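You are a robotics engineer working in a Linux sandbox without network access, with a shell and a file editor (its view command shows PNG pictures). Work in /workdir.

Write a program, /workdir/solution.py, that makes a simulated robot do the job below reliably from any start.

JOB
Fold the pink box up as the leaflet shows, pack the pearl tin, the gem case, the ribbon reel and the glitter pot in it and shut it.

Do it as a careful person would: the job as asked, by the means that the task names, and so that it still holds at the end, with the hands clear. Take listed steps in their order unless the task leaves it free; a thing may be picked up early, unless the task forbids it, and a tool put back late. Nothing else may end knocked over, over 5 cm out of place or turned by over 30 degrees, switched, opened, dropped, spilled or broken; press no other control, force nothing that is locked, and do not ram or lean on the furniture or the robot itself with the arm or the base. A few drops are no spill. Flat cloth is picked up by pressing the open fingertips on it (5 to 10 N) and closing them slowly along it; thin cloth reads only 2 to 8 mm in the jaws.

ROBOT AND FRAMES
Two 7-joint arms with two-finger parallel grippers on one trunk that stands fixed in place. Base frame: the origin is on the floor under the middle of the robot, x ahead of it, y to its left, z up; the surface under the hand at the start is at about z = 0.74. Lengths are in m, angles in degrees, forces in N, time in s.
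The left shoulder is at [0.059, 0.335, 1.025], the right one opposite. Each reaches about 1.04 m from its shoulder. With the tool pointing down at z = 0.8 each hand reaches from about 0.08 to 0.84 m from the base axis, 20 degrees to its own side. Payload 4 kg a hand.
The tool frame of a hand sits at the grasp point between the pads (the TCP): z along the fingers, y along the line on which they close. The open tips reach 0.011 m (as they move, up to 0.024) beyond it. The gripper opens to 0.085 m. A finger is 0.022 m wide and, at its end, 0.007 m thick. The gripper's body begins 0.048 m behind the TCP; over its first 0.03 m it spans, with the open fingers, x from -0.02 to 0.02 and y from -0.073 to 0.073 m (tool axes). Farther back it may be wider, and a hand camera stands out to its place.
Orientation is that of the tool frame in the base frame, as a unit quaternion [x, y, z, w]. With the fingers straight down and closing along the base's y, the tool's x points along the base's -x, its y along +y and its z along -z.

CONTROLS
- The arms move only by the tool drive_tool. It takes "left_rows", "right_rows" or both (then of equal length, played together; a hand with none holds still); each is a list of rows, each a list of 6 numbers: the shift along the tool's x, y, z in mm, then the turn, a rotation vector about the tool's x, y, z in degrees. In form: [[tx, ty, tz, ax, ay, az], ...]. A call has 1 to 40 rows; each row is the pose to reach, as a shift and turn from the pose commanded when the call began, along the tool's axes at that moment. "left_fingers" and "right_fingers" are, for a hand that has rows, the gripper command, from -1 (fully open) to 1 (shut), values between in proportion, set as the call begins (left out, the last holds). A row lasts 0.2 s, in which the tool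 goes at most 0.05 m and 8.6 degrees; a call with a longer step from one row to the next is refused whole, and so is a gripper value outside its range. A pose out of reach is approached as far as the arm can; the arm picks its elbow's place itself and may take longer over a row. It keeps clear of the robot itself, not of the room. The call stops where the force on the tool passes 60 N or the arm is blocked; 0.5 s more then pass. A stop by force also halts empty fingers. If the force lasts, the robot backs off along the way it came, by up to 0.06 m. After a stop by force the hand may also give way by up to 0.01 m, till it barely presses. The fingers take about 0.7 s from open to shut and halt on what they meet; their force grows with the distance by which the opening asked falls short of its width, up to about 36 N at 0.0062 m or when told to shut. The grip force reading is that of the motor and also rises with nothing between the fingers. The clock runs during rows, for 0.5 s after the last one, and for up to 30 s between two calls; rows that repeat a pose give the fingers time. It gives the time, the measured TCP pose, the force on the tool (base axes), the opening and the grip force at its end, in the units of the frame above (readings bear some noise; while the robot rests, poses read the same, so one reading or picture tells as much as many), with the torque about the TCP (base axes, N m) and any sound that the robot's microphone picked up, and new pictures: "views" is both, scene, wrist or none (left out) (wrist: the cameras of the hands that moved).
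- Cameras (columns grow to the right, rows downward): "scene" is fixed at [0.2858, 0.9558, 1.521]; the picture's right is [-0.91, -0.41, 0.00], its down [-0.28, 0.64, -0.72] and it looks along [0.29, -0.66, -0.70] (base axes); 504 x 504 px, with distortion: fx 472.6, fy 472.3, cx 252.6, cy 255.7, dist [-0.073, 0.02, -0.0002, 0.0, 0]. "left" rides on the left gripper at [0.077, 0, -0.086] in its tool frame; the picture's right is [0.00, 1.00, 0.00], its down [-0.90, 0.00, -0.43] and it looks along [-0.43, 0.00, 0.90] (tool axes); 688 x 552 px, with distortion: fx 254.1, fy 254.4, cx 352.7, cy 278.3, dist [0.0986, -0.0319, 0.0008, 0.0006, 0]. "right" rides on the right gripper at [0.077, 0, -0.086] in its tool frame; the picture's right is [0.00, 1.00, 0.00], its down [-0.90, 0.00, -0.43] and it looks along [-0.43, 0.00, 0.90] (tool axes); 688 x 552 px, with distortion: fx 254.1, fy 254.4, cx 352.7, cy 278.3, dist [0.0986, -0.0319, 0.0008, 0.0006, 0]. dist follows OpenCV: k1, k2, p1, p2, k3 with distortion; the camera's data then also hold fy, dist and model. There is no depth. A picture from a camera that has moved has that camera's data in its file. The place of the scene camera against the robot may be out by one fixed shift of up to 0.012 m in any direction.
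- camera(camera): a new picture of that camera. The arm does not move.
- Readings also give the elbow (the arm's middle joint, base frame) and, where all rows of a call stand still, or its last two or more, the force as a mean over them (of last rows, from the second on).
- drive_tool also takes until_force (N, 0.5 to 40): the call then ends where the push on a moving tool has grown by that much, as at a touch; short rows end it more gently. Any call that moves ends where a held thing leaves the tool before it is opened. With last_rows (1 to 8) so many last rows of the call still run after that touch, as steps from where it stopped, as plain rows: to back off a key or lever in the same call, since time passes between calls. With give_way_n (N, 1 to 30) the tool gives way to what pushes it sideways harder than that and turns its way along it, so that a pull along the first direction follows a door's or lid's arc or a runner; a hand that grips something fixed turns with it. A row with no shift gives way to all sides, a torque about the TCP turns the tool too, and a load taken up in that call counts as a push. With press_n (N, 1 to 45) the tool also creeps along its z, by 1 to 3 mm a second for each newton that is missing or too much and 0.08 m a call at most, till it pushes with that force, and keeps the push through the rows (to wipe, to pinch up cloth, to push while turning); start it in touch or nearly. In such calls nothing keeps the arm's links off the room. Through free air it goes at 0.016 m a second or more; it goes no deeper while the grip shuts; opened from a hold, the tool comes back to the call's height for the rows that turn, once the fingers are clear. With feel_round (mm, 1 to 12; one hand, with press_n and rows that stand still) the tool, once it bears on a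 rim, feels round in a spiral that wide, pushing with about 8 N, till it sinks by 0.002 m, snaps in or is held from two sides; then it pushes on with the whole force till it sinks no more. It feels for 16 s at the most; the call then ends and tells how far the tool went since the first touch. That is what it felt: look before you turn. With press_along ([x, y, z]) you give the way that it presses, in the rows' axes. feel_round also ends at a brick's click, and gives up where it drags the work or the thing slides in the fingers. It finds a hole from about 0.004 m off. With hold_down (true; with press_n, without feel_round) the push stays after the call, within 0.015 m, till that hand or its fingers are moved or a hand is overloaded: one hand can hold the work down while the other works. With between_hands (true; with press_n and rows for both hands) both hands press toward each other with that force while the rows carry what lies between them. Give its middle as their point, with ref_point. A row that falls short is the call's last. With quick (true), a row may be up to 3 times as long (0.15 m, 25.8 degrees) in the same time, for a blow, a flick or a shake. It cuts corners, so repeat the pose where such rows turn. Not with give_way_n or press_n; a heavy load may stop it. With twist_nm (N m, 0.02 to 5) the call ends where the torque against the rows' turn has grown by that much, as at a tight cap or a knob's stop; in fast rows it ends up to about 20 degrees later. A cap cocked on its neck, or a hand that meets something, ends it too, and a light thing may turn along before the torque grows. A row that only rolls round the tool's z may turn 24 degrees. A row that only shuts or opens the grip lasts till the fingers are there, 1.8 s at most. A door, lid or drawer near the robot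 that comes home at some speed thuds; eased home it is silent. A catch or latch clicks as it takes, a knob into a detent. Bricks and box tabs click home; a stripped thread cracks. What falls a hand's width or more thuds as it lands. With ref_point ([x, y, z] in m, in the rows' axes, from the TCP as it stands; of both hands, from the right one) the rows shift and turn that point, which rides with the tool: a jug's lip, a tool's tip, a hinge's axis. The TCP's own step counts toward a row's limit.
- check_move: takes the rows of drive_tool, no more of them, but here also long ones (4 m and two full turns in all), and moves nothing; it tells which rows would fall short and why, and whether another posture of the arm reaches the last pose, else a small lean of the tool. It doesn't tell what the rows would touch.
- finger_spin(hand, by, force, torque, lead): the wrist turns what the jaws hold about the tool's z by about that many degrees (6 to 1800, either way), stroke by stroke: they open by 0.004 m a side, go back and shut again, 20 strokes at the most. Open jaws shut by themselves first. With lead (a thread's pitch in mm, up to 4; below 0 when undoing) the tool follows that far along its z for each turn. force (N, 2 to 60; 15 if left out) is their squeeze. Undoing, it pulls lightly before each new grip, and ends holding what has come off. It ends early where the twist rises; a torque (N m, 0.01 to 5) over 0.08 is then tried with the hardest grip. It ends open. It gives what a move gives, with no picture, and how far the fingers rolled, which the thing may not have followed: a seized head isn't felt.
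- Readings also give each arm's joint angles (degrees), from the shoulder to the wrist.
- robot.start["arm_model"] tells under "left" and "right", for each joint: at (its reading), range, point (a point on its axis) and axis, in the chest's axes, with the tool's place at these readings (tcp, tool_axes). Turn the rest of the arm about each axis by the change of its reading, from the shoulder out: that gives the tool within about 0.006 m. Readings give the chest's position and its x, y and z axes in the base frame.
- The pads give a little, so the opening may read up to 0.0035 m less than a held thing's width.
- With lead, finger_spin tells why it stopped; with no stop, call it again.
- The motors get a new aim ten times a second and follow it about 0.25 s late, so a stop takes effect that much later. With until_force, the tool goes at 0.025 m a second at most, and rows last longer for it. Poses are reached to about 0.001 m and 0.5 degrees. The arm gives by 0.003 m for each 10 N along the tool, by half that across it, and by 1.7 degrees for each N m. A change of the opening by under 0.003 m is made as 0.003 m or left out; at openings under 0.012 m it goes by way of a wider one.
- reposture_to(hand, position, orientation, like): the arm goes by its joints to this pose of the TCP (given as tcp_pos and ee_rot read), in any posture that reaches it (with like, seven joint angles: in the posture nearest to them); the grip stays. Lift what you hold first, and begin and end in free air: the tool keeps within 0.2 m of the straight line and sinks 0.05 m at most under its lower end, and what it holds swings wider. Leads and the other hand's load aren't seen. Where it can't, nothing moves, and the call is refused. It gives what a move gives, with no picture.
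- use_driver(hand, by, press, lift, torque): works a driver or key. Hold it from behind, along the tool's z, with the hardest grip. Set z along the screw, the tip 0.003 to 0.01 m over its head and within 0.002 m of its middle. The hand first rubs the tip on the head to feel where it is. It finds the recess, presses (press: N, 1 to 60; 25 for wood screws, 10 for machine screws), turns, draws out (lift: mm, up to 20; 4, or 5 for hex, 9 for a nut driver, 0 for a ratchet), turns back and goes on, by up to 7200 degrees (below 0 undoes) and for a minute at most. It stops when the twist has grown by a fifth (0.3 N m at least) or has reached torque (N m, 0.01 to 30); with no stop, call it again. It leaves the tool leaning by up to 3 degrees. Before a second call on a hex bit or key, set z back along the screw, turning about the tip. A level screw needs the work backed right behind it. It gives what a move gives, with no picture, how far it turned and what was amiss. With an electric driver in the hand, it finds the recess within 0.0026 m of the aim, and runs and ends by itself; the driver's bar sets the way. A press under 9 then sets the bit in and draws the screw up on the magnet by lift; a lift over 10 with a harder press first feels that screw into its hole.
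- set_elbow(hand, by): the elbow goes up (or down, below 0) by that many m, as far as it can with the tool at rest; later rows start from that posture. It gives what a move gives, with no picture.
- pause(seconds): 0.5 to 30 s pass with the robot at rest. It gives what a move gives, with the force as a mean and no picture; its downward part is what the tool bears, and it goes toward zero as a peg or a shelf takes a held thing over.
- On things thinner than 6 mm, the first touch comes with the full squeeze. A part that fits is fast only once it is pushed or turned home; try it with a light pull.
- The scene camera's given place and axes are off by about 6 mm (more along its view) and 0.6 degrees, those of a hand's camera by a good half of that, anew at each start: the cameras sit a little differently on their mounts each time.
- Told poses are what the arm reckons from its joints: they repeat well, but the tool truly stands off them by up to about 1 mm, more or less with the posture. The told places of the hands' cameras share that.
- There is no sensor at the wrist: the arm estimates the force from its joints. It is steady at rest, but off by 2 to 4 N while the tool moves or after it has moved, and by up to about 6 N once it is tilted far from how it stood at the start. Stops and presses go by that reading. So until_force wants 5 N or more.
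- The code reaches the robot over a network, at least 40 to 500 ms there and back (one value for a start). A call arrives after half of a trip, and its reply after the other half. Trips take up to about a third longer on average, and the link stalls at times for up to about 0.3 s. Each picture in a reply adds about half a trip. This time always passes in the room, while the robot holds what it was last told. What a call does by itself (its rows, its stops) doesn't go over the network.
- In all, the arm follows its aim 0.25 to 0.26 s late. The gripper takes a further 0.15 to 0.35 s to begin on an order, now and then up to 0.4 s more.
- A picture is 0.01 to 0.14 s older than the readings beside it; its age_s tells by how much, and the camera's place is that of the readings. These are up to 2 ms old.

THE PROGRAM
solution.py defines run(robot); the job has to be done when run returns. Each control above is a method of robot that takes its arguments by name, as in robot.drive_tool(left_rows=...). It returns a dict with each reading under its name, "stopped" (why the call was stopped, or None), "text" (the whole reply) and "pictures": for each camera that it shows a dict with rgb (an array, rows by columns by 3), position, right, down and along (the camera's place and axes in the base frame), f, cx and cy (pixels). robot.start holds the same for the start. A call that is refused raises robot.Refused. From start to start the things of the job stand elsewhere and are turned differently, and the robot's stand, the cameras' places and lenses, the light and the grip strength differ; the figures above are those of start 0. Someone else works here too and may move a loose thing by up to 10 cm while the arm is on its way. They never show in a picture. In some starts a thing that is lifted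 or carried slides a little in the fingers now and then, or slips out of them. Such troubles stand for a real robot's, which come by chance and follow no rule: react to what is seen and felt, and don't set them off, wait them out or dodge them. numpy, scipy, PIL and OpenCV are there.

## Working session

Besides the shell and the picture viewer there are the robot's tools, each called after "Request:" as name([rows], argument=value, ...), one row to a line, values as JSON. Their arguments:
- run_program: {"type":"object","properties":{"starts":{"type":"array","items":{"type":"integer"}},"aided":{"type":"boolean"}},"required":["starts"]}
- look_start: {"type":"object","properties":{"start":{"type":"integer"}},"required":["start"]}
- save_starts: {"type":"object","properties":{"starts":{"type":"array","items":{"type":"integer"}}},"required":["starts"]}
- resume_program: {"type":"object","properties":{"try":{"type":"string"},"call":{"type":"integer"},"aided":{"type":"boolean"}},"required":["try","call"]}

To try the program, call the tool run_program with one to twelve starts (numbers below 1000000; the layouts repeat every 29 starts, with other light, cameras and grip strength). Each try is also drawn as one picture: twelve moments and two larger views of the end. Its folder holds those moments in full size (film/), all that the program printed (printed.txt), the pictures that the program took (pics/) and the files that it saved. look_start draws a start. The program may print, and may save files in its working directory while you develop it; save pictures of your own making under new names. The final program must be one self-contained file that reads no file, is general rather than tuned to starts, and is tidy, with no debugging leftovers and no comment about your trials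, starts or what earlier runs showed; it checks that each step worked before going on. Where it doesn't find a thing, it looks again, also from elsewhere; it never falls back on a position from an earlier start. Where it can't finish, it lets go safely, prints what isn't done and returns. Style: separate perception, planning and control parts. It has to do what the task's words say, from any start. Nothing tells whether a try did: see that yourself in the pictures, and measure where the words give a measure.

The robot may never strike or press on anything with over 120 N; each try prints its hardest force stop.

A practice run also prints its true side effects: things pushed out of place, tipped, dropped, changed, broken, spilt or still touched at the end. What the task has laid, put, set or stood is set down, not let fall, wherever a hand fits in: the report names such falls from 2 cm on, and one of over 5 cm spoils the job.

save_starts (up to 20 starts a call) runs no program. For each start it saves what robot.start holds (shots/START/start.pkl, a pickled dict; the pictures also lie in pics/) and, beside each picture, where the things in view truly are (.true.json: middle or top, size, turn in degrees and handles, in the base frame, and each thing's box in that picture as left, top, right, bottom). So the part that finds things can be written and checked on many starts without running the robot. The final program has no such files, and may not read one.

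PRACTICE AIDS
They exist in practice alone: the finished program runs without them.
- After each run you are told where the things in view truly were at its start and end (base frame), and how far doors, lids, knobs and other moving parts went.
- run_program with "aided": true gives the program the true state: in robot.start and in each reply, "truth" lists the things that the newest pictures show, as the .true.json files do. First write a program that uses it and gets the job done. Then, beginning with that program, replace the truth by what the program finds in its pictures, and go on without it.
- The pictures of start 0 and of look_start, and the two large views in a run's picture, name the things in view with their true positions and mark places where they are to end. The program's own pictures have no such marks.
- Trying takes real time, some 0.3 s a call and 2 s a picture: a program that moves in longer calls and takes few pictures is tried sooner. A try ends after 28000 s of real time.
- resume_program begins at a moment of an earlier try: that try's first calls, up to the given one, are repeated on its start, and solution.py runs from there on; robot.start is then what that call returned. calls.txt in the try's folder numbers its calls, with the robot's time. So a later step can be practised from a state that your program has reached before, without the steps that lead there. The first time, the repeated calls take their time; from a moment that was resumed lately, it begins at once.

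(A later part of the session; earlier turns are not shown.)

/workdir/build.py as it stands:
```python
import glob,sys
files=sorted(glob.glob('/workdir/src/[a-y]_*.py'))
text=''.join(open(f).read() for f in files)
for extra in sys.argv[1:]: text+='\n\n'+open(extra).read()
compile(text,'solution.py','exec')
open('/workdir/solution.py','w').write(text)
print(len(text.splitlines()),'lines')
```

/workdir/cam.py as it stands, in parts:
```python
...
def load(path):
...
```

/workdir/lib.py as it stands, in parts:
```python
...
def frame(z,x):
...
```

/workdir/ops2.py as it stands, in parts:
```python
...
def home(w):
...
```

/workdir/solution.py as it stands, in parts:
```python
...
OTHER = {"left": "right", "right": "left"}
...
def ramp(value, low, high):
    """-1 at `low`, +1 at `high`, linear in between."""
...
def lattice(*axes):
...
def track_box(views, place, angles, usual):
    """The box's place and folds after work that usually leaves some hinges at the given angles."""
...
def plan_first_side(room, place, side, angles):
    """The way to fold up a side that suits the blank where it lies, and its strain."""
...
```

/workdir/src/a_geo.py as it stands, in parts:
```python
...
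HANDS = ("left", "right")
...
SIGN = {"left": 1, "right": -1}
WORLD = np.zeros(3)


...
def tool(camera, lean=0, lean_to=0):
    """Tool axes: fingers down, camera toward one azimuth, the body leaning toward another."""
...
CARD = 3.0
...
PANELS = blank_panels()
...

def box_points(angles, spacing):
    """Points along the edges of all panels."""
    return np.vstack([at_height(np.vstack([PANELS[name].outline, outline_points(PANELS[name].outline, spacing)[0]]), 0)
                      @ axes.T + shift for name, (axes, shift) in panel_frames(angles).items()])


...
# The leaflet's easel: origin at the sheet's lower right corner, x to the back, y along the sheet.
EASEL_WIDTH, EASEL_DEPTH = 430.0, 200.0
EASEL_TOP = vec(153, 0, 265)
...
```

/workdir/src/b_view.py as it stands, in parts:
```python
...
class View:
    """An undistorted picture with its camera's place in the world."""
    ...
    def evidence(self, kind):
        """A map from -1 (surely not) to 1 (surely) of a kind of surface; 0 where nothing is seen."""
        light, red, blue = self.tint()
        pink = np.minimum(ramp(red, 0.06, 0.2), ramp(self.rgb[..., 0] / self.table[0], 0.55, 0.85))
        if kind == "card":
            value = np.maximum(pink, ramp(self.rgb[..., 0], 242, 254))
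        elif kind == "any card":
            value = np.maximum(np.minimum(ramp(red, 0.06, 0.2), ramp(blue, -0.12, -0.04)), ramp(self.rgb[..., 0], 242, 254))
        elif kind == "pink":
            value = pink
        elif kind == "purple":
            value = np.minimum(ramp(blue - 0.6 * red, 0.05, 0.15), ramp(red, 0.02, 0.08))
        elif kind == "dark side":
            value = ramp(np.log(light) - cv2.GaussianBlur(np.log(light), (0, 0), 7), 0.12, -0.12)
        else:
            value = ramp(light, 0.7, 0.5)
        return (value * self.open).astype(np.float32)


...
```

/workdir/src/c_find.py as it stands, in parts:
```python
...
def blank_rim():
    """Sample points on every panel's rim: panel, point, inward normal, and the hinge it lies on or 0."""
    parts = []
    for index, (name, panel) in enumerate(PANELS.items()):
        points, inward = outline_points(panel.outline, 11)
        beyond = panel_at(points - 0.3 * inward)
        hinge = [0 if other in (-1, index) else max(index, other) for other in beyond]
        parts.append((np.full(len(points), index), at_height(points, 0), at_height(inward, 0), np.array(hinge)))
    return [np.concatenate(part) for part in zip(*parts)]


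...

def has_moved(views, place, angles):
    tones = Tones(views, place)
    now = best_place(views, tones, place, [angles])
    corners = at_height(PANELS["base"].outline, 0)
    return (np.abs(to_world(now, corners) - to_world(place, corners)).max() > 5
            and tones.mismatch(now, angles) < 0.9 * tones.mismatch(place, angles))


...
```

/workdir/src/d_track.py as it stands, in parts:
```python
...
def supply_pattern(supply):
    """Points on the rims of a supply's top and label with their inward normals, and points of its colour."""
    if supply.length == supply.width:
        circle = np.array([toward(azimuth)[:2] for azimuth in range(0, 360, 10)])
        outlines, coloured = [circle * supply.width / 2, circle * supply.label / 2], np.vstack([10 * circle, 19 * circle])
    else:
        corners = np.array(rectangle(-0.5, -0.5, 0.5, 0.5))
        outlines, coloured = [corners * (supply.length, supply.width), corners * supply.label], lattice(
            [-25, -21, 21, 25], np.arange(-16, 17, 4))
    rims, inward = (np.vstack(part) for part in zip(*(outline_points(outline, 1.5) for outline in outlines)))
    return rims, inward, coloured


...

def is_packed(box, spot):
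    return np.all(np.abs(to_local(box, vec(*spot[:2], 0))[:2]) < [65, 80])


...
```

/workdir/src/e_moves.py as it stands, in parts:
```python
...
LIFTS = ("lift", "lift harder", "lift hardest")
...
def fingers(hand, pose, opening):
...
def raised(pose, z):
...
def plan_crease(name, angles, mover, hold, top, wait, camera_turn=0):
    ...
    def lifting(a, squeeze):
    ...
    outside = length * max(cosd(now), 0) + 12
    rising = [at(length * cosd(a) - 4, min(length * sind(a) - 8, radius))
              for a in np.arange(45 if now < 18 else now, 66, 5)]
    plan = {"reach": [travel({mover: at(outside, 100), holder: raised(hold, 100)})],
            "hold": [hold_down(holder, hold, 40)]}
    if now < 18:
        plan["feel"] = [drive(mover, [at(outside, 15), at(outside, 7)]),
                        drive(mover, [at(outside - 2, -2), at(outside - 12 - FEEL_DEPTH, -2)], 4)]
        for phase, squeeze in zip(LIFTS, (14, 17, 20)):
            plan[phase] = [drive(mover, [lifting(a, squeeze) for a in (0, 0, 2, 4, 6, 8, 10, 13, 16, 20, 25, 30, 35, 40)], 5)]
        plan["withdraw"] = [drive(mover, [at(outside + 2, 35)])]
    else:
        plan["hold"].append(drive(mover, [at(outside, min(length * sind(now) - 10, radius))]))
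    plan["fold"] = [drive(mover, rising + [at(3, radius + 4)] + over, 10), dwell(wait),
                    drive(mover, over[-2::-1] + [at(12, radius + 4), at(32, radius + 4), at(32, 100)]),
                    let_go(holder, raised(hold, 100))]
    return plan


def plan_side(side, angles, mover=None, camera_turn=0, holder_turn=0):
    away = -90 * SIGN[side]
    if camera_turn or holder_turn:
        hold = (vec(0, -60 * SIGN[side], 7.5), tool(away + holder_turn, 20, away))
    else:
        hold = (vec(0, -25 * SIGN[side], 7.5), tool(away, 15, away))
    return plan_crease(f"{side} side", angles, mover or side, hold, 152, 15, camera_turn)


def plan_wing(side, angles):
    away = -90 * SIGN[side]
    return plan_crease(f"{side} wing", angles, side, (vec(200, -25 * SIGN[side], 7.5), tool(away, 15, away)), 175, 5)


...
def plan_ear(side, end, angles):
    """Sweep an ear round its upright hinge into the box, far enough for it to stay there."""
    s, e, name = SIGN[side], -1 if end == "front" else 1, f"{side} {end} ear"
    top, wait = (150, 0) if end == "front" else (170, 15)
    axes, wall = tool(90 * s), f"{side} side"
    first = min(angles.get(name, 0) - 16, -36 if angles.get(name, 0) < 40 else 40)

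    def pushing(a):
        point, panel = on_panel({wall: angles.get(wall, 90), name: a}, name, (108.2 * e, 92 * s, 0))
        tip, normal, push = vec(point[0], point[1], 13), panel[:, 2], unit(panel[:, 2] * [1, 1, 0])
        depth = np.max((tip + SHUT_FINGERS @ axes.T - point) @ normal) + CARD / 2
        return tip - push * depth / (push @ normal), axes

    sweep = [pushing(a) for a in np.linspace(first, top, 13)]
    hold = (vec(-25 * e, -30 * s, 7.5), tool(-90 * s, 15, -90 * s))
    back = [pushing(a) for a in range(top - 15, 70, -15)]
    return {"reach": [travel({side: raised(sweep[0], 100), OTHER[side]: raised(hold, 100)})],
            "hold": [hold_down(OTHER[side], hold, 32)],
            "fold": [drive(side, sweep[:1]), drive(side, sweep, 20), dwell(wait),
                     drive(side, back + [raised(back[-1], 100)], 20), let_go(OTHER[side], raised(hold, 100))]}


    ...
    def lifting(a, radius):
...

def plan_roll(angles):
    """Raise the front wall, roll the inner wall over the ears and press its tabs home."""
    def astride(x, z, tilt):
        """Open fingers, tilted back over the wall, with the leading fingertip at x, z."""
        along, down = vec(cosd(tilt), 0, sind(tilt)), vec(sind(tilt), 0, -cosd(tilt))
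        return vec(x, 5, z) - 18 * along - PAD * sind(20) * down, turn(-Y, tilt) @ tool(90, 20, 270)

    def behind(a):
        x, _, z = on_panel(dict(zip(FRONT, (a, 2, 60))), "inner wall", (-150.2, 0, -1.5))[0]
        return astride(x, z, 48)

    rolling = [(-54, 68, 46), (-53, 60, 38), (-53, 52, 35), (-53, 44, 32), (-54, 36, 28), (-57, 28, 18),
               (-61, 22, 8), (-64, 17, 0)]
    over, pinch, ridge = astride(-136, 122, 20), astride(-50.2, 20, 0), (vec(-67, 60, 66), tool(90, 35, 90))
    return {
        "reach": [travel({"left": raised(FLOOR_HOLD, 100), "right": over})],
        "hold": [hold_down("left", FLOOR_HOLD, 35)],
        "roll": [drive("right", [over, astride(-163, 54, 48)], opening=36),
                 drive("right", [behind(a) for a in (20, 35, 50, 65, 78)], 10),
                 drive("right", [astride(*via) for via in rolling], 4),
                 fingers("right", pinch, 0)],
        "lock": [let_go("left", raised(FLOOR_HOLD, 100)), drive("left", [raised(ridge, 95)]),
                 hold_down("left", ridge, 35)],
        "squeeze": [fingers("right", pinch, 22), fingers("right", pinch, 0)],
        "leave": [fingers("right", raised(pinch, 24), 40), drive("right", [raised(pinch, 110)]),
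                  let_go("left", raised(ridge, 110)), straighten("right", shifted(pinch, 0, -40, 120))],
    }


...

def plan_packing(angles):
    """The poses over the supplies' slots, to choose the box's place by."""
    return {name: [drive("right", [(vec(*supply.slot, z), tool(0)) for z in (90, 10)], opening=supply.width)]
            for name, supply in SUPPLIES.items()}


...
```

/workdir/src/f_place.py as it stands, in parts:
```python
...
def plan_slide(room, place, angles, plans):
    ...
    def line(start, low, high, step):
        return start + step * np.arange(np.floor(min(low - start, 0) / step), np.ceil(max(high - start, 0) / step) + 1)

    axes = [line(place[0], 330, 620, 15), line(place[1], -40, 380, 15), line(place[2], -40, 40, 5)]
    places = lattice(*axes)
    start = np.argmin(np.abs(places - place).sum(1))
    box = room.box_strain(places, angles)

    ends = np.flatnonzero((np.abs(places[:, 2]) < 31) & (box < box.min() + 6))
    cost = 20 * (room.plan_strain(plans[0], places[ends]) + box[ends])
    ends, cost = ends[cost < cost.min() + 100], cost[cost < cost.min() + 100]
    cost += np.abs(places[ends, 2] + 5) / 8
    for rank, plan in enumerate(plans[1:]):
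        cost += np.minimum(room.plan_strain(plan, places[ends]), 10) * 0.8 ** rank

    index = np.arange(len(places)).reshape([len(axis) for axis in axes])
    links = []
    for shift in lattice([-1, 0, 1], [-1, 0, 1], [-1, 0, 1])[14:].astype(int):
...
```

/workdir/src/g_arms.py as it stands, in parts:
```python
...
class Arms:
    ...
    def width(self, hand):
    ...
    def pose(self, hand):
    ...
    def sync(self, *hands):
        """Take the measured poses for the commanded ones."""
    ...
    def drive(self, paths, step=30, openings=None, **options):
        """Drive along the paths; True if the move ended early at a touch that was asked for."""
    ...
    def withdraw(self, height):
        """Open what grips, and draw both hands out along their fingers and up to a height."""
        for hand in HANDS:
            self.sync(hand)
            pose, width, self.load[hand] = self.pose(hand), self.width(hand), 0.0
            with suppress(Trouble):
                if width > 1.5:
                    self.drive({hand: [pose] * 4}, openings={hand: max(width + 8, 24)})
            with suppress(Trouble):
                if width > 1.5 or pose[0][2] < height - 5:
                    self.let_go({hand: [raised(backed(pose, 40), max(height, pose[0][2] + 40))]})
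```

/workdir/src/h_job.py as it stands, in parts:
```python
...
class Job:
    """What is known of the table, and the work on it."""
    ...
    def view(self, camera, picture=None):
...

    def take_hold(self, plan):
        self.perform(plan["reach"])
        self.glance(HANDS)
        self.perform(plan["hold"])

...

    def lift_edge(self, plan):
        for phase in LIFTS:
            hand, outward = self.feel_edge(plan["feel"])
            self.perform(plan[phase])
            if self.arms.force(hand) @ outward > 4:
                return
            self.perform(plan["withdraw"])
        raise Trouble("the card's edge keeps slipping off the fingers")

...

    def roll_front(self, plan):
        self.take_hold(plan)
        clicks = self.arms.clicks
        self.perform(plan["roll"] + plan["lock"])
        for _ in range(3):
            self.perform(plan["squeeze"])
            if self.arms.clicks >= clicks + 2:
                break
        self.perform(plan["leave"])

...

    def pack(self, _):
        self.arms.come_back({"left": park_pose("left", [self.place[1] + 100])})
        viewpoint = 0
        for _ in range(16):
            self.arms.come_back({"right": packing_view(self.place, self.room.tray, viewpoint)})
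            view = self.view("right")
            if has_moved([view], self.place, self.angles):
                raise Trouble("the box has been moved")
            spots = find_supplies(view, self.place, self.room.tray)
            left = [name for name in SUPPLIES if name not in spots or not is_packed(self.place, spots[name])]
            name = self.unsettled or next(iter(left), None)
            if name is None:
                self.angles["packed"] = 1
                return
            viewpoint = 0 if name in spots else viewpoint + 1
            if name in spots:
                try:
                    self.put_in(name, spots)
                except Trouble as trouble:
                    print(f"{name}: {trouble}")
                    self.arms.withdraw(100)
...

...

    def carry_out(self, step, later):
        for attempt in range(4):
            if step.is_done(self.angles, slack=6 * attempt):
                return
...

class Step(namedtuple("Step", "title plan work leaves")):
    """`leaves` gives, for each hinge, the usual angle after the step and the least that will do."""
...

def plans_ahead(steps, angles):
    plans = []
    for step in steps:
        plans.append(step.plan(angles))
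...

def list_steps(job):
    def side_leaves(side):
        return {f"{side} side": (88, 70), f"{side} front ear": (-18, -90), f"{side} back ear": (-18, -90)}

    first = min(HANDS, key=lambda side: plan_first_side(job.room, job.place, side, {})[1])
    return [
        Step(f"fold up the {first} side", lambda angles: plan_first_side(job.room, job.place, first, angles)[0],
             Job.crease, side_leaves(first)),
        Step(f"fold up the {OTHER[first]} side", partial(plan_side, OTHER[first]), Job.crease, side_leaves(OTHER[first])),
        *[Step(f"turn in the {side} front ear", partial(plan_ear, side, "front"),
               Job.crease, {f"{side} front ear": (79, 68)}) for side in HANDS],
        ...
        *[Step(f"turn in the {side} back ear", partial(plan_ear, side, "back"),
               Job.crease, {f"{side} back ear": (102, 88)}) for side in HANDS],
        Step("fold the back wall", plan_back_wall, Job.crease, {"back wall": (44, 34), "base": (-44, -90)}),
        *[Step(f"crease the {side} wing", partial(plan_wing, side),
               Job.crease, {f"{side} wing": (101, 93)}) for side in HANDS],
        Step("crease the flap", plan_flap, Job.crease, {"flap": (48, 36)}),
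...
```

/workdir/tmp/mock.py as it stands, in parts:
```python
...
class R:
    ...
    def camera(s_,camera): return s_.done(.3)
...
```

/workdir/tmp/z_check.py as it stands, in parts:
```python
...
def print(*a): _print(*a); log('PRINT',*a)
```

```bash
cd /workdir; cat > tmp/t_tray.py <<'E'
import glob,pickle,numpy as np,os
for d in sorted(glob.glob('/workdir/runs/0[4-7]*')):
    R=sorted(glob.glob(d+'/rec*.pkl'))
    if len(R)<30: continue
    first={};last={};jumps=[]
    for f in R:
        r=pickle.load(open(f,'rb')); T=r['T']
        if not T: break
        for n in ('supplies tray','pearl tin','gem case','ribbon reel','glitter pot'):
            if n in T:
                c=np.array(T[n]['centre'][:2])*1000
                if n in last and 8<np.linalg.norm(c-last[n])<110: jumps.append((n,int(r['time']),np.round(c-last[n]).tolist()))
                last[n]=c
    if last: print(os.path.basename(d),jumps)
E
OMP_NUM_THREADS=1 python3 tmp/t_tray.py | cut -c1-250
```

```text
059_start1 [('supplies tray', 190, [-13.0, -21.0]), ('pearl tin', 190, [-8.0, -30.0]), ('gem case', 190, [-22.0, -27.0]), ('ribbon reel', 190, [-4.0, -16.0]), ('glitter pot', 190, [-18.0, -12.0]), ('pearl tin', 922, [-19.0, -51.0]), ('ribbon reel', 9
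059_start2 []
059_start25 []
059_start9 []
061_start29 []
061_start33 []
061_start35 []
061_start37 []
062_start30 [('pearl tin', 758, [45.0, -15.0]), ('pearl tin', 767, [17.0, -9.0]), ('pearl tin', 890, [15.0, 13.0]), ('gem case', 890, [17.0, 18.0]), ('ribbon reel', 890, [13.0, 17.0]), ('glitter pot', 890, [18.0, 14.0])]
062_start32 []
062_start37 []
062_start39 []
062_start40 []
062_start41 [('gem case', 726, [-8.0, 31.0])]
065_start71 [('glitter pot', 799, [-29.0, 3.0])]
065_start73 [('gem case', 780, [-25.0, -1.0])]
065_start74 [('glitter pot', 825, [10.0, 89.0])]
065_start75 [('gem case', 782, [24.0, 2.0]), ('pearl tin', 954, [7.0, -18.0]), ('gem case', 954, [4.0, -19.0]), ('ribbon reel', 954, [7.0, -17.0]), ('glitter pot', 954, [5.0, -17.0]), ('pearl tin', 985, [3.0, -10.0]), ('gem case', 985, [0.0, -10.0]),
065_start77 [('gem case', 751, [67.0, 70.0])]
065_start78 [('pearl tin', 882, [13.0, 32.0]), ('pearl tin', 905, [-6.0, -22.0]), ('pearl tin', 1112, [-4.0, 7.0])]
065_start79 [('glitter pot', 843, [92.0, 10.0]), ('pearl tin', 926, [-38.0, -2.0]), ('gem case', 926, [-35.0, -2.0]), ('ribbon reel', 926, [-39.0, -4.0]), ('glitter pot', 926, [-38.0, -4.0]), ('pearl tin', 992, [-31.0, -2.0]), ('gem case', 992, [-29.
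065_start80 [('pearl tin', 880, [-20.0, -9.0]), ('gem case', 880, [-18.0, -10.0]), ('ribbon reel', 880, [-7.0, -12.0])]
065_start81 []
065_start82 [('gem case', 908, [-9.0, 0.0]), ('pearl tin', 1047, [20.0, 7.0]), ('gem case', 1047, [37.0, 10.0]), ('ribbon reel', 1047, [23.0, -7.0]), ('glitter pot', 1047, [40.0, -5.0]), ('pearl tin', 1116, [-64.0, -9.0]), ('gem case', 1116, [-63.0, 
065_start83 []
075_start160 []
```

```bash
cd /workdir; head -20 runs/073_start161/log.txt | cut -c1-220; sed -n 22,60p runs/073_start161/calls.txt | tr '\n' ';'; head -3 runs/073_start161/states.txt | cut -c1-330; cat tmp/parts.py; cat tmp/mock.py | head -70
```

```text
39s survey [494. 212. 120.] err [493.7 212.5 120. ] tray [ 463. -138.   10.] q0.55 err None easel [725. 368.  -8.] edge 247.0
48s 2 look [494 212 120] err  q0.92  
84s STOP drive_tool stopped in row 4 (left hand): the force on the tool passed its limit at 60 N (the readings are from after the 
84s PRINT fold up the left side: stopped in row 4 (left hand): the force on the tool passed its limit at 60 N (the readings are from after the stop)
106s 4 look [504 215 119] err  q0.95 LS -1/999 LFE 0/999 LBE 0/999 
187s 6 look [509 218 117] err  q0.90 LS 84/999 LFE 21/999 LBE -2/999 
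237s 8 look [451 143   2] err  q0.87  
285s 10 look [451 143   2] err  q0.76 RS 87/999 RFE -11/999 RBE -13/999 
323s 12 look [453 144   2] err  q0.78 LFE 79/999 
354s 14 look [453 144   2] err  q0.79 RFE 66/999 
408s PRINT crease the inner wall: the right fingers stand at 0 mm and do not hold what they should
425s 16 look [455 144   2] err  q0.77 FW 1/999 IW 0/999 clicks 0
498s 18 look [456 143   2] err  q0.77 FW 22/999 IW 49/999 clicks 0
567s 20 look [457 144   2] err  q0.71 FW 90/999 WT 86/999 IW 92/999 clicks 2
617s 22 look [457 146   3] err  q0.69 LBE 102/999 
658s 24 look [457 145   2] err  q0.69 RBE 102/999 
692s 26 look [398 146   3] err  q0.68  
732s 28 look [400 148   3] err  q0.66 LW 100/999 
772s 30 look [401 149   3] err  q0.63 RW 100/999 
812s 32 look [402 150   3] err  q0.63 FLAP 44/999 
22 48.0 s camera;23 48.6 s camera;24 53.4 s drive_tool;25 56.6 s drive_tool;26 61.5 s reposture_to;27 63.6 s drive_tool;28 64.0 s camera;29 64.6 s camera;30 67.0 s drive_tool;31 68.7 s drive_tool;32 70.5 s drive_tool;33 73.0 s drive_tool;34 76.8 s drive_tool;35 78.9 s drive_tool;36 80.2 s drive_tool;37 82.7 s drive_tool;38 84.4 s drive_tool;39 85.8 s drive_tool;40 87.4 s drive_tool;41 88.7 s drive_tool;42 91.0 s drive_tool;43 92.9 s drive_tool;44 96.6 s drive_tool;45 99.8 s drive_tool;46 104.7 s reposture_to;47 105.9 s drive_tool;48 106.3 s camera;49 106.9 s camera;50 113.4 s drive_tool;51 116.7 s drive_tool;52 121.5 s reposture_to;53 123.7 s drive_tool;54 124.1 s camera;55 124.7 s camera;56 127.2 s drive_tool;57 128.9 s drive_tool;58 131.4 s drive_tool;59 133.8 s drive_tool;60 138.4 s drive_tool;(23, 'fold up the left side', [493.6932192425678, 211.85262335025826, 120.02610568473487], {'tabs': 0.0}, ([463.2, -137.6, 9.900000000000006], [724.7199999999999, 368.32, -7.840000000000003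], 247.0), {'scene': [8.074378652642975, 6.524963152957806, 0.2967479596784385, -0.2805296927449419, -0.07615555622237133, -0.096632073358439
(76, 'fold up the right side', [509.4354413504403, 217.92206419947436, 117.03065260907005], {'tabs': 0.0, 'left side': 84.08657777687202, 'left front ear': 21.0, 'left back ear': -2.0}, ([463.2, -137.6, 9.900000000000006], [724.7199999999999, 368.32, -7.840000000000003], 247.0), {'scene': [8.074378652642975, 6.524963152957806, 0
(111, 'turn in the left front ear', [451.37322044243615, 143.33587247159846, 2.306085097436794], {'tabs': 0.0, 'left side': 84.08657777687202, 'left front ear': 21.0, 'left back ear': -2.0, 'right side': 86.72259638377491, 'right front ear': -11.0, 'right back ear': -13.0}, ([463.2, -137.6, 9.900000000000006], [724.7199999999999
import glob,sys
sys.path.insert(0,'/workdir/tmp')
from dev import *
exec(compile(''.join(open(f).read() for f in sorted(glob.glob('/workdir/src/[a-y]_*.py'))),'job','exec'))
np.set_printoptions(precision=1,suppress=True,linewidth=170)
def startviews(s):
    S=shot(s); return [View(c,p,None if c=='scene' else 85) for c,p in S['pictures'].items()]
def ev(m): return ((m+1)*127).astype(np.uint8)
TN={n:'pink box '+n.replace('wing','lid wing').replace('flap','lid flap') for n in NAMES[1:]}
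SHN={n:''.join(w[0] for w in n.split()).upper() if ' ' in n else n.upper() for n in NAMES}
def true_state(T):
    A={n:T[t]['now'] for n,t in TN.items() if t in T}
    A={**dict.fromkeys(TN,0),**A}; b=T['pink box']; h=b['yaw']+90
    ax=[np.array(T[n]['axis'])*k for n,k in(('pink box left side',1),('pink box right side',-1)) if n in T]
    if ax: h=h+wrap(bearing(ax[0])-h)/2
    return vec(1000*b['centre'][0],1000*b['centre'][1],wrap(h)),A
def rec(path):
    r=pickle.load(open(path,'rb'))
    r['V']=[View(v['camera'],{**v['picture'],'rgb':cv2.imdecode(v['picture']['rgb'],1)},v['opening'],v['mount'],v['blockers']) for v in r['views']]
    r['tp'],r['tA']=true_state(r['T']) if 'pink box' in r['T'] else (None,None); return r
def overlay(view,place,angles,color=(0,255,0)):
    im=np.clip(view.rgb,0,255).astype(np.uint8).copy()
    for p in Shape(angles).edges(view,place)[2]: cv2.circle(im,(int(p[0]*16),int(p[1]*16)),14,color,-1,cv2.LINE_AA,4)
    return im
def crop(im,view,place,w=440,h=330,at=(50,0,20)):
    u,v=view.project(to_world(place,vec(*at))); u=int(np.clip(u-w/2,0,im.shape[1]-w)); v=int(np.clip(v-h/2,0,im.shape[0]-h)); return im[v:v+h,u:u+w]
import sys,os,pickle,time
os.makedirs('/tmp/mock',exist_ok=True); os.chdir('/tmp/mock')
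import glob
exec(compile(''.join(open(f).read() for f in sorted(glob.glob('/workdir/src/[a-y]_*.py'))),'job','exec'))
s=int(sys.argv[1]); L=pickle.load(open('/workdir/tmp/layouts.pkl','rb'))[s]
class R:
    class Refused(Exception): pass
    def __init__(s_):
        s_.start=pickle.load(open(f'/workdir/shots/{s}/start.pkl','rb')); s_.r=dict(s_.start); s_.n=0
    def done(s_,dt):
        s_.r['time']+=dt; s_.n+=1; return {**s_.r,'text':'','stopped':None}
    def setp(s_,h,p,A):
        s_.r[h+'_tcp_pos']=p; s_.r[h+'_ee_rot']=Rotation.from_matrix(A).as_quat()
        j,e,w=arm_posture(h,1000*p-TABLE+24*A[:,2],A); old=s_.r[h+'_joint angles'][6]; j[6]=old+wrap(j[6]-old)
        if abs(j[6])>174 or j[3]>145 or j[5]>117 or np.linalg.norm(w-SHOULDER*[1,SIGN[h],1])>734: print('  LIMIT',h,np.round(j),round(s_.r['time']))
        s_.r[h+'_joint angles']=j; s_.r[h+'_elbow']=(e+TABLE)/1000
    def drive_tool(s_,**a):
        for h in HANDS:
            rows=a.get(h+'_rows')
            if rows is None: continue
            n=len(rows); assert 1<=n<=40
            p=np.array(s_.r[h+'_tcp_pos']); A=Rotation.from_quat(s_.r[h+'_ee_rot']).as_matrix(); prev=(p,A)
            for row in rows:
                now=(p+A@row[:3]/1000,A@Rotation.from_rotvec(row[3:],degrees=True).as_matrix())
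                assert np.linalg.norm(now[0]-prev[0])<=.05 and angle_between(now[1],prev[1])<=(24 if not any(row[:5]) else 8.6),row
                prev=now; s_.setp(h,*now)
            if h+'_fingers' in a: assert -1<=a[h+'_fingers']<=1; s_.r[h+'_grip_width']=(1-a[h+'_fingers'])*.0425
        return s_.done(.2*n+.8)
    def camera(s_,camera): return s_.done(.3)
    def pause(s_,seconds): return s_.done(seconds)
    def reposture_to(s_,**a): print('repost'); return s_.done(4)
def survey(self):
    for poses in survey_poses(L['box']): self.arms.travel({hand: [pose] for hand, pose in poses.items()}, dict.fromkeys(HANDS, 0))
    self.place=L['box'].copy(); self.room=Room(L['tray'],L['easel'],L['edge'])
Job.survey=survey; Job.view=lambda s,c:None
Arms.check_grip=lambda *a:None
_ff=Job.perform
def perf(self,m): self.arms.clicks=2; return _ff(self,m)
Job.perform=perf
def feel(self,moves): self.perform(moves); return 'left',X
Job.feel_edge=feel; Arms.force=lambda s,h:vec(9,0,0)
_w=Arms.width; Arms.width=lambda s,h:max(_w(s,h),3)
def track_box(views,place,angles,usual):
    print(round(robot.r['time']),np.round(place),list(usual)); return place,{**angles,**usual},0.9
has_moved=lambda v,p,a:False
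seen={'n':0}
def find_supplies(view,box,tray):
    seen['n']+=1
    return {n:vec(*(to_world(box,vec(*S.slot,0)) if i<seen['n']-1 else to_world(tray,vec(*np.sign(S.slot)*42,0)))[:2],tray[2]) for i,(n,S) in enumerate(SUPPLIES.items())}
find_supply=lambda view,name,centre,*a:centre
_g=grip_heading
def grip_heading(*a): h=_g(*a); print('heading',a[3],round(h)); return h
robot=R(); run(robot); print(robot.n,'calls',robot.r['time'])
```

```bash
cd /workdir; cat > tmp/z_peek.py <<'E'
def run(robot):
    print('\n'.join(l for l in robot.start['text'].splitlines() if not any(k in l for k in ('chest','elbow','torque','grasp','allow'))))
    r=robot.camera(camera='right'); r=robot.camera(camera='left'); r=robot.camera(camera='scene')
E
python3 build.py tmp/z_peek.py
```

```text
1723 lines
```

Request:
resume_program(try="073_start161", call=37, aided=true)

```text
start 161: the program ran to its end; ended at 85 s after 3 calls; force stops 0; side effects: kit box is still touched; kit box left side is still touched; picture: runs/084_start161/film.png
truly, at the start (base frame, m): pink box middle [0.494, 0.212, 0.741], turned 30.0 degrees; pearl tin middle [0.41, -0.104, 0.754], turned 10.0 degrees; pink box inside top [0.493, 0.214, 0.743], turned 30.0 degrees; gem case middle [0.493, -0.09, 0.754], turned 10.0 degrees; ribbon reel middle [0.424, -0.187, 0.754], turned 10.0 degrees; glitter pot middle [0.507, -0.173, 0.754], turned 10.0 degrees; pink box front wall middle [0.542, 0.129, 0.741], turned to -0.0 degrees (shut 90.0, open 0.0); pink box wall top middle [0.555, 0.106, 0.741], turned to -0.0 degrees (shut 90.0, open 0.0); pink box right side middle [0.59, 0.268, 0.741], turned to 0.0 degrees (shut 90.0, open 0.0); pink box left side middle [0.398, 0.157,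 0.741], turned to 0.0 degrees (shut 90.0, open 0.0); pink box inner wall middle [0.569, 0.082, 0.741], turned to 0.0 degrees (shut 90.0, open 0.0); pink box back wall middle [0.446, 0.295, 0.741], turned to -0.0 degrees (shut 90.0, open 0.0); pink box right front ear middle [0.638, 0.183, 0.741], turned to -0.0 degrees (shut 90.0, open 0.0); pink box left front ear middle [0.447, 0.073, 0.741], turned to -0.0 degrees (shut 90.0, open 0.0); pink box right back ear middle [0.542, 0.35, 0.741], turned to 0.0 degrees (shut 90.0, open 0.0); pink box left back ear middle [0.351, 0.24, 0.741], turned to 0.0 degrees (shut 90.0, open 0.0)
truly, at the end (base frame, m): pink box middle [0.5, 0.214, 0.741], turned 29.0 degrees; pink box inside top [0.499, 0.215, 0.743], turned 29.0 degrees; gem case middle [0.493, -0.09, 0.754], turned 10.0 degrees; glitter pot middle [0.507, -0.173, 0.754], turned 10.0 degrees; pink box left side middle [0.403, 0.16, 0.741], turned to 0.0 degrees (shut 90.0, open 0.0); pink box right side middle [0.596, 0.268, 0.742], turned to 0.1 degrees (shut 90.0, open 0.0); pink box left back ear middle [0.357, 0.243, 0.742], turned to 0.3 degrees (shut 90.0, open 0.0); pink box back wall middle [0.453, 0.297, 0.741], turned to 0.1 degrees (shut 90.0, open 0.0); pink box front wall middle [0.546, 0.13, 0.741], turned to 0.0 degrees (shut 90.0, open 0.0); pink box left front ear middle [0.45, 0.075, 0.742], turned to 0.0 degrees (shut 90.0, open 0.0); pink box right back ear middle [0.55, 0.351, 0.742], turned to 0.3 degrees (shut 90.0, open 0.0); pink box right front ear middle [0.644, 0.183, 0.742], turned to 0.0 degrees (shut 90.0, open 0.0); pink box wall top middle [0.56, 0.106, 0.742], turned to -0.0 degrees (shut 90.0, open 0.0); pink box inner wall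 middle [0.573, 0.083, 0.742], turned to -0.0 degrees (shut 90.0, open 0.0); pink box lid middle [0.409, 0.376, 0.742], turned to -0.1 degrees (shut 90.0, open 0.0); pink box left lid wing middle [0.32, 0.33, 0.742], turned to -0.0 degrees (shut 90.0, open 0.0)
truly, parts that move: pink box front wall turns from 90 (shut) to 0 (open) degrees: -0 at the start, -0 to -0 on the way, 0 at the end; pink box wall top turns from 90 (shut) to 0 (open) degrees: -0 at the start, -0 to -0 on the way, -0 at the end; pink box right side turns from 90 (shut) to 0 (open) degrees: 0 at the start, 0 to 0.1 on the way, 0.1 at the end; pink box left side turns from 90 (shut) to 0 (open) degrees: 0 at the start, 0 to 0 on the way, 0 at the end; pink box inner wall turns from 90 (shut) to 0 (open) degrees: 0 at the start, 0 to 0 on the way, -0 at the end; pink box back wall turns from 90 (shut) to 0 (open) degrees: -0 at the start, -0 to 0.1 on the way, 0.1 at the end; pink box right front ear turns from 90 (shut) to 0 (open) degrees: -0 at the start, -0 to -0 on the way, 0 at the end; pink box left front ear turns from 90 (shut) to 0 (open) degrees: -0 at the start, -0 to -0 on the way, 0 at the end
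time: 82.7
left_tcp_pos: [0.5255, 0.2285, 0.7684]
left_ee_rot: [0.959, 0.257, -0.116, 0.033]
left_ft_force: [-3.7, 3.4, 38.0]
left_still pressing with: 40
left_grip_width: 0.0
left_joint angles: [-14.7, 56.8, -38.8, 86.6, 26.3, 57.9, -59.1]
right_tcp_pos: [0.3721, 0.1436, 0.7631]
right_ee_rot: [-0.259, 0.966, 0.0, -0.004]
right_ft_force: [-4.8, -0.7, 6.0]
right_grip_width: 0.0
right_joint angles: [46.2, 54.5, -18.9, 78.3, 19.4, 50.8, 139.8]
```

Request:
resume_program(try="073_start161", call=38, aided=true)

```text
start 161: the program ran to its end; ended at 86 s after 3 calls; force stops 1, the hardest at 60 N; side effects: kit box is still touched; picture: runs/085_start161/film.png
truly, at the start (base frame, m): pink box middle [0.494, 0.212, 0.741], turned 30.0 degrees; pearl tin middle [0.41, -0.104, 0.754], turned 10.0 degrees; pink box inside top [0.493, 0.214, 0.743], turned 30.0 degrees; gem case middle [0.493, -0.09, 0.754], turned 10.0 degrees; ribbon reel middle [0.424, -0.187, 0.754], turned 10.0 degrees; glitter pot middle [0.507, -0.173, 0.754], turned 10.0 degrees; pink box front wall middle [0.542, 0.129, 0.741], turned to -0.0 degrees (shut 90.0, open 0.0); pink box wall top middle [0.555, 0.106, 0.741], turned to -0.0 degrees (shut 90.0, open 0.0); pink box right side middle [0.59, 0.268, 0.741], turned to 0.0 degrees (shut 90.0, open 0.0); pink box left side middle [0.398, 0.157, 0.741], turned to 0.0 degrees (shut 90.0, open 0.0); pink box inner wall middle [0.569, 0.082, 0.741], turned to 0.0 degrees (shut 90.0, open 0.0); pink box back wall middle [0.446, 0.295, 0.741], turned to -0.0 degrees (shut 90.0, open 0.0); pink box right front ear middle [0.638, 0.183, 0.741], turned to -0.0 degrees (shut 90.0, open 0.0); pink box left front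 ear middle [0.447, 0.073, 0.741], turned to -0.0 degrees (shut 90.0, open 0.0); pink box right back ear middle [0.542, 0.35, 0.741], turned to 0.0 degrees (shut 90.0, open 0.0); pink box left back ear middle [0.351, 0.24, 0.741], turned to 0.0 degrees (shut 90.0, open 0.0)
truly, at the end (base frame, m): pink box middle [0.504, 0.216, 0.741], turned 29.0 degrees; pink box inside top [0.503, 0.218, 0.743], turned 29.0 degrees; gem case middle [0.493, -0.09, 0.754], turned 10.0 degrees; glitter pot middle [0.507, -0.173, 0.754], turned 10.0 degrees; pink box left side middle [0.407, 0.163, 0.742], turned to 0.2 degrees (shut 90.0, open 0.0); pink box right side middle [0.601, 0.269, 0.742], turned to 0.3 degrees (shut 90.0, open 0.0); pink box back wall middle [0.458, 0.3, 0.742], turned to 0.1 degrees (shut 90.0, open 0.0); pink box front wall middle [0.55, 0.132, 0.742], turned to 0.1 degrees (shut 90.0, open 0.0); pink box left back ear middle [0.362, 0.247, 0.742], turned to 0.5 degrees (shut 90.0, open 0.0); pink box left front ear middle [0.454, 0.078, 0.742], turned to 0.0 degrees (shut 90.0, open 0.0); pink box right back ear middle [0.555, 0.353, 0.742], turned to 0.3 degrees (shut 90.0, open 0.0); pink box wall top middle [0.563, 0.108, 0.742], turned to -0.0 degrees (shut 90.0, open 0.0); pink box right front ear middle [0.648, 0.183, 0.742], turned to 0.1 degrees (shut 90.0, open 0.0); pink box inner wall middle [0.576, 0.084, 0.742], turned to -0.0 degrees (shut 90.0, open 0.0); pink box lid middle [0.415, 0.38, 0.742], turned to -0.1 degrees (shut 90.0, open 0.0); pink box left lid wing middle [0.326, 0.334, 0.742], turned to -0.0 degrees (shut 90.0, open 0.0)
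truly, parts that move: pink box front wall turns from 90 (shut) to 0 (open) degrees: -0 at the start, -0 to 0.1 on the way, 0.1 at the end; pink box wall top turns from 90 (shut) to 0 (open) degrees: -0 at the start, -0 to -0 on the way, -0 at the end; pink box right side turns from 90 (shut) to 0 (open) degrees: 0 at the start, 0 to 0.3 on the way, 0.3 at the end; pink box left side turns from 90 (shut) to 0 (open) degrees: 0 at the start, 0 to 0.2 on the way, 0.2 at the end; pink box inner wall turns from 90 (shut) to 0 (open) degrees: 0 at the start, 0 to 0 on the way, -0 at the end; pink box back wall turns from 90 (shut) to 0 (open) degrees: -0 at the start, -0 to 0.1 on the way, 0.1 at the end; pink box right front ear turns from 90 (shut) to 0 (open) degrees: -0 at the start, -0 to 0.1 on the way, 0.1 at the end; pink box left front ear turns from 90 (shut) to 0 (open) degrees: -0 at the start, -0 to -0 on the way, 0 at the end
time: 84.4
left_tcp_pos: [0.5277, 0.2292, 0.769]
left_ee_rot: [0.959, 0.257, -0.113, 0.034]
left_ft_force: [-1.3, 0.2, 2.5]
left_grip_width: 0.0
left_joint angles: [-14.6, 56.4, -38.5, 86.6, 26.3, 57.6, -59.0]
right_tcp_pos: [0.3753, 0.1459, 0.7633]
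right_ee_rot: [-0.26, 0.965, -0.004, -0.014]
right_ft_force: [2.2, 2.7, 3.9]
right_grip_width: 0.0
right_joint angles: [45.8, 55.5, -19.6, 75.9, 19.1, 53.3, 140.8]
stops so far: 1, the hardest at 60 N
stopped in row 4 (left hand): the force on the tool passed its limit at 60 N (the readings are from after the stop); the commanded pose is now the measured one
```

```bash
cd /workdir; cat runs/084_start161/printed.txt runs/085_start161/printed.txt; ls runs/084_start161/pics runs/085_start161/pics
```

```text
time: 82.7
left_tcp_pos: [0.5255, 0.2285, 0.7684]
left_ee_rot: [0.959, 0.257, -0.116, 0.033]
left_ft_force: [-3.7, 3.4, 38.0]
left_still pressing with: 40
left_grip_width: 0.0
left_joint angles: [-14.7, 56.8, -38.8, 86.6, 26.3, 57.9, -59.1]
right_tcp_pos: [0.3721, 0.1436, 0.7631]
right_ee_rot: [-0.259, 0.966, 0.0, -0.004]
right_ft_force: [-4.8, -0.7, 6.0]
right_grip_width: 0.0
right_joint angles: [46.2, 54.5, -18.9, 78.3, 19.4, 50.8, 139.8]
time: 84.4
left_tcp_pos: [0.5277, 0.2292, 0.769]
left_ee_rot: [0.959, 0.257, -0.113, 0.034]
left_ft_force: [-1.3, 0.2, 2.5]
left_grip_width: 0.0
left_joint angles: [-14.6, 56.4, -38.5, 86.6, 26.3, 57.6, -59.0]
right_tcp_pos: [0.3753, 0.1459, 0.7633]
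right_ee_rot: [-0.26, 0.965, -0.004, -0.014]
right_ft_force: [2.2, 2.7, 3.9]
right_grip_width: 0.0
right_joint angles: [45.8, 55.5, -19.6, 75.9, 19.1, 53.3, 140.8]
stops so far: 1, the hardest at 60 N
stopped in row 4 (left hand): the force on the tool passed its limit at 60 N (the readings are from after the stop); the commanded pose is now the measured one
runs/084_start161/pics:
051_right.json
051_right.png
052_left.json
052_left.png
053_scene.json
053_scene.png

runs/085_start161/pics:
053_right.json
053_right.png
054_left.json
054_left.png
056_scene.json
056_scene.png
```

```bash
cd /workdir; cp -r src bak/src_076; python3 - <<'E'
def sub(f,a,b):
    p='src/'+f; t=open(p).read(); assert t.count(a)==1,(f,a,t.count(a)); open(p,'w').write(t.replace(a,b))
sub('g_arms.py','''        """Open what grips, and draw both hands out along their fingers and up to a height."""
        for hand in HANDS:
            self.sync(hand)
            pose, width''','''        """Set down and let go of what is held, and draw both hands out along their fingers and up to a height."""
        for hand in HANDS:
            self.sync(hand)
            with suppress(Trouble):
                if min(self.load[hand], self.width(hand)) > 4 * CARD:
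                    self.drive({hand: [raised(self.pose(hand), 5)]}, 5, until_force=8)
            pose, width''')
sub('f_place.py','''    ends = np.flatnonzero((np.abs(places[:, 2]) < 31) & (box < box.min() + 6))
''','''    square = np.abs(places[:, 2]) < 31
    ends = np.flatnonzero(square & (box < box[square].min() + 6))
''')
E
awk 'length>120{print FILENAME":"FNR": "length": "$0}' src/*.py; python3 -m pyflakes --version; python3 -m pycodestyle --version
```

```text
src/b_view.py:81: 124:             value = np.maximum(np.minimum(ramp(red, 0.06, 0.2), ramp(blue, -0.12, -0.04)), ramp(self.rgb[..., 0], 242, 254))
src/d_track.py:9: 122:         outlines, coloured = [circle * supply.width / 2, circle * supply.label / 2], np.vstack([10 * circle, 19 * circle])
src/e_moves.py:90: 126:             plan[phase] = [drive(mover, [lifting(a, squeeze) for a in (0, 0, 2, 4, 6, 8, 10, 13, 16, 20, 25, 30, 35, 40)], 5)]
src/e_moves.py:297: 124:     closing = [(10, 102, 1), (20, 95, 4), (28, 85, 9), (35, 75, 14), (43, 60, 20), (50, 48, 26), (55, 40, 30), (58, 36, 32)]
src/h_job.py:19: 121:         return View(camera, picture, self.arms.width(camera) if camera in HANDS else None, self.mounts[camera], blockers)
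src/h_job.py:49: 121:             place, angles, quality = track_box([self.view(hand) for hand in HANDS], self.place, self.angles, dict(usual))
src/h_job.py:248: 122:         Step(f"fold up the {OTHER[first]} side", partial(plan_side, OTHER[first]), Job.crease, side_leaves(OTHER[first])),
python3.13: No module named pyflakes
python3.13: No module named pycodestyle
```

```bash
cd /workdir; python3 - <<'E'
def sub(f,a,b):
    p='src/'+f; t=open(p).read(); assert t.count(a)==1,(f,a,t.count(a)); open(p,'w').write(t.replace(a,b))
sub('b_view.py','''        if kind == "card":
            value = np.maximum(pink, ramp(self.rgb[..., 0], 242, 254))
        elif kind == "any card":
            value = np.maximum(np.minimum(ramp(red, 0.06, 0.2), ramp(blue, -0.12, -0.04)), ramp(self.rgb[..., 0], 242, 254))
''','''        glare = ramp(self.rgb[..., 0], 242, 254)
        if kind == "card":
            value = np.maximum(pink, glare)
        elif kind == "any card":
            value = np.maximum(np.minimum(ramp(red, 0.06, 0.2), ramp(blue, -0.12, -0.04)), glare)
''')
sub('d_track.py','''        outlines, coloured = [circle * supply.width / 2, circle * supply.label / 2], np.vstack([10 * circle, 19 * circle])
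''','''        outlines = [circle * supply.width / 2, circle * supply.label / 2]
        coloured = np.vstack([10 * circle, 19 * circle])
''')
sub('d_track.py','''        outlines, coloured = [corners * (supply.length, supply.width), corners * supply.label], lattice(
            [-25, -21, 21, 25], np.arange(-16, 17, 4))
''','''        outlines = [corners * (supply.length, supply.width), corners * supply.label]
        coloured = lattice([-25, -21, 21, 25], np.arange(-16, 17, 4))
''')
sub('e_moves.py','''        for phase, squeeze in zip(LIFTS, (14, 17, 20)):
            plan[phase] = [drive(mover, [lifting(a, squeeze) for a in (0, 0, 2, 4, 6, 8, 10, 13, 16, 20, 25, 30, 35, 40)], 5)]
''','''        slowly = (0, 0, 2, 4, 6, 8, 10, 13, 16, 20, 25, 30, 35, 40)
        for phase, squeeze in zip(LIFTS, (14, 17, 20)):
            plan[phase] = [drive(mover, [lifting(a, squeeze) for a in slowly], 5)]
''')
sub('e_moves.py','''    closing = [(10, 102, 1), (20, 95, 4), (28, 85, 9), (35, 75, 14), (43, 60, 20), (50, 48, 26), (55, 40, 30), (58, 36, 32)]
''','''    closing = [(10, 102, 1), (20, 95, 4), (28, 85, 9), (35, 75, 14), (43, 60, 20), (50, 48, 26), (55, 40, 30),
               (58, 36, 32)]
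''')
sub('h_job.py','''        return View(camera, picture, self.arms.width(camera) if camera in HANDS else None, self.mounts[camera], blockers)
''','''        opening = self.arms.width(camera) if camera in HANDS else None
        return View(camera, picture, opening, self.mounts[camera], blockers)
''')
sub('h_job.py','''            place, angles, quality = track_box([self.view(hand) for hand in HANDS], self.place, self.angles, dict(usual))
''','''            views = [self.view(hand) for hand in HANDS]
            place, angles, quality = track_box(views, self.place, self.angles, dict(usual))
''')
sub('h_job.py','''    first = min(HANDS, key=lambda side: plan_first_side(job.room, job.place, side, {})[1])
''','''    first, second = sorted(HANDS, key=lambda side: plan_first_side(job.room, job.place, side, {})[1])
''')
sub('h_job.py','''        Step(f"fold up the {OTHER[first]} side", partial(plan_side, OTHER[first]), Job.crease, side_leaves(OTHER[first])),
''','''        Step(f"fold up the {second} side", partial(plan_side, second), Job.crease, side_leaves(second)),
''')
E
awk 'length>120{print FILENAME":"FNR": "length": "$0}' src/*.py
cat > tmp/unused.py <<'E'
import ast,re,collections
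t=open('/workdir/solution.py').read(); tree=ast.parse(t)
names=collections.Counter(re.findall(r'[A-Za-z_]\w*',t))
for n in ast.walk(tree):
    if isinstance(n,(ast.FunctionDef,ast.ClassDef)):
        if names[n.name]<2 and not n.name.startswith('__'): print('unused def',n.name)
    if isinstance(n,ast.FunctionDef):
        loads={x.id for x in ast.walk(n) if isinstance(x,ast.Name) and isinstance(x.ctx,ast.Load)}
        for a in n.args.args:
            if a.arg not in loads and a.arg not in('self','_'): print('unused arg',n.name,a.arg)
        for x in ast.walk(n):
            if isinstance(x,ast.Name) and isinstance(x.ctx,ast.Store) and x.id not in loads and x.id!='_': print('unused var',n.name,x.id)
for n in tree.body:
    if isinstance(n,ast.Assign):
        for x in ast.walk(n.targets[0]):
            if isinstance(x,ast.Name) and names[x.id]<2: print('unused const',x.id)
    if isinstance(n,(ast.Import,ast.ImportFrom)):
        for a in n.names:
            if names[a.asname or a.name]<2: print('unused import',a.name)
E
python3 build.py; python3 tmp/unused.py; grep -n '"#\|  # \|^#' solution.py | head -40
```

```text
1728 lines
unused var blank_rim name
unused arg plan_roll angles
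unused arg plan_packing angles
unused const WORLD
unused const EASEL_DEPTH
20:# ==================================================================================== geometry
126:# ------------------------------------------------------------------------------ the things
190:# Size, the size of the label, the red and blue tints of the top, and the spot in the box.
201:# The leaflet's easel: origin at the sheet's lower right corner, x to the back, y along the sheet.
211:# ================================================================================== perception
334:# --------------------------------------------------------------------------------- the box
536:# ---------------------------------------------------------------------- the things around it
597:# ---------------------------------------------------------------------------- the supplies
689:# ==================================================================================== planning
690:#
691:# A plan maps the names of its phases to lists of moves in the box frame.
1012:# ------------------------------------------------------------------- room for the arms and the box
1228:# ===================================================================================== control
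1451:# ------------------------------------------------------------------------------------- the job
1462:    # Looking
1513:    # Carrying plans out
1560:    # The kinds of work
1607:    # Packing
1658:    # The whole
```

```bash
cd /workdir; python3 - <<'E'
def sub(f,a,b):
    p='src/'+f; t=open(p).read(); assert t.count(a)==1,(f,a,t.count(a)); open(p,'w').write(t.replace(a,b))
sub('a_geo.py','WORLD = np.zeros(3)\n','')
sub('a_geo.py','EASEL_WIDTH, EASEL_DEPTH = 430.0, 200.0','EASEL_WIDTH = 430.0')
sub('c_find.py','for index, (name, panel) in enumerate(PANELS.items()):','for index, panel in enumerate(PANELS.values()):')
sub('e_moves.py','def plan_roll(angles):','def plan_roll(_):')
sub('e_moves.py','def plan_packing(angles):','def plan_packing(_):')
sub('e_moves.py','''def plan_side(side, angles, mover=None, camera_turn=0, holder_turn=0):
''','''def plan_side(side, angles, mover=None, camera_turn=0, holder_turn=0):
    """Bend a side wall so far over that it springs back to upright."""
''')
sub('e_moves.py','''def plan_wing(side, angles):
''','''def plan_wing(side, angles):
    """Bend a wing so far over that it springs back to just past upright and will pass inside the side wall."""
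''')
sub('e_moves.py','''# A plan maps the names of its phases to lists of moves in the box frame.
''','''# A plan is made from the hinges' present angles. It maps the names of its phases to lists of moves
# in the box frame; a move names a method of Arms, the poses of each hand and further options.
''')
sub('c_find.py','''def has_moved(views, place, angles):
''','''def has_moved(views, place, angles):
    """Whether the box clearly fits the pictures better somewhere else."""
''')
sub('c_find.py','''def box_points''','''def box_points''') if False else None
sub('d_track.py','''def is_packed(box, spot):
''','''def is_packed(box, spot):
    """Whether a supply stands between the box's walls."""
''')
sub('h_job.py','''    def take_hold(self, plan):
''','''    def take_hold(self, plan):
        """Bring the hands over the box, check that it is still there, and hold it."""
''')
sub('h_job.py','''    def lift_edge(self, plan):
''','''    def lift_edge(self, plan):
        """Lift a panel off the table; it has come along if it still pushes against the fingers."""
''')
sub('h_job.py','''    def roll_front(self, plan):
''','''    def roll_front(self, plan):
        """Roll the front wall and squeeze it till both tabs are heard to click home."""
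''')
sub('h_job.py','''    def pack(self, _):
''','''    def pack(self, _):
        """Put in one supply after another, till all four are seen in the box."""
''')
sub('h_job.py','''    def carry_out(self, step, later):
''','''    def carry_out(self, step, later):
        """Do a step and look at the result, again and again till it is right."""
''')
sub('h_job.py','''def plans_ahead(steps, angles):
''','''def plans_ahead(steps, angles):
    """The plans of the steps, each made for the box as the steps before it usually leave it."""
''')
sub('h_job.py','''def list_steps(job):
''','''def list_steps(job):
    """The leaflet's steps, with the packing before the last."""
''')
sub('e_moves.py','''tool(away, 15, away)), 175, 5)''','''tool(away, 15, away)), 166, 5)''')
sub('e_moves.py','''(150, 0) if end == "front" else (170, 15)''','''(150, 0) if end == "front" else (162, 15)''')
sub('h_job.py','''{f"{side} wing": (101, 93)}''','''{f"{side} wing": (96, 91)}''')
sub('h_job.py','''{f"{side} back ear": (102, 88)}''','''{f"{side} back ear": (98, 88)}''')
E
python3 build.py; python3 tmp/unused.py; OMP_NUM_THREADS=1 python3 tmp/mock.py 9 | tail -25; python3 build.py tmp/z_check.py
```

```text
1739 lines
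94 [382. 194.  -4.] ['right side', 'right front ear', 'right back ear']
116 [517. 119.  -4.] []
137 [517. 119.  -4.] ['left front ear']
156 [517. 119.  -4.] ['right front ear']
207 [517. 119.  -4.] ['front wall', 'inner wall']
255 [517. 119.  -4.] ['front wall', 'wall top', 'inner wall']
288 [517. 119.  -4.] ['left back ear']
321 [517. 119.  -4.] ['right back ear']
341 [412. 134.   1.] []
389 [412. 134.   1.] ['back wall', 'base']
420 [412. 134.   1.] ['left wing']
450 [412. 134.   1.] ['right wing']
476 [412. 134.   1.] ['flap']
500 [412. 134.   1.] ['base']
heading pearl tin 0
heading pearl tin 0
heading gem case -28
heading gem case -28
heading ribbon reel 0
heading ribbon reel 0
heading glitter pot 0
heading glitter pot 0
600 [412. 134.   1.] []
662 [412. 134.   1.] ['back wall', 'lid', 'flap']
307 calls 661.9999999999998
1811 lines
```

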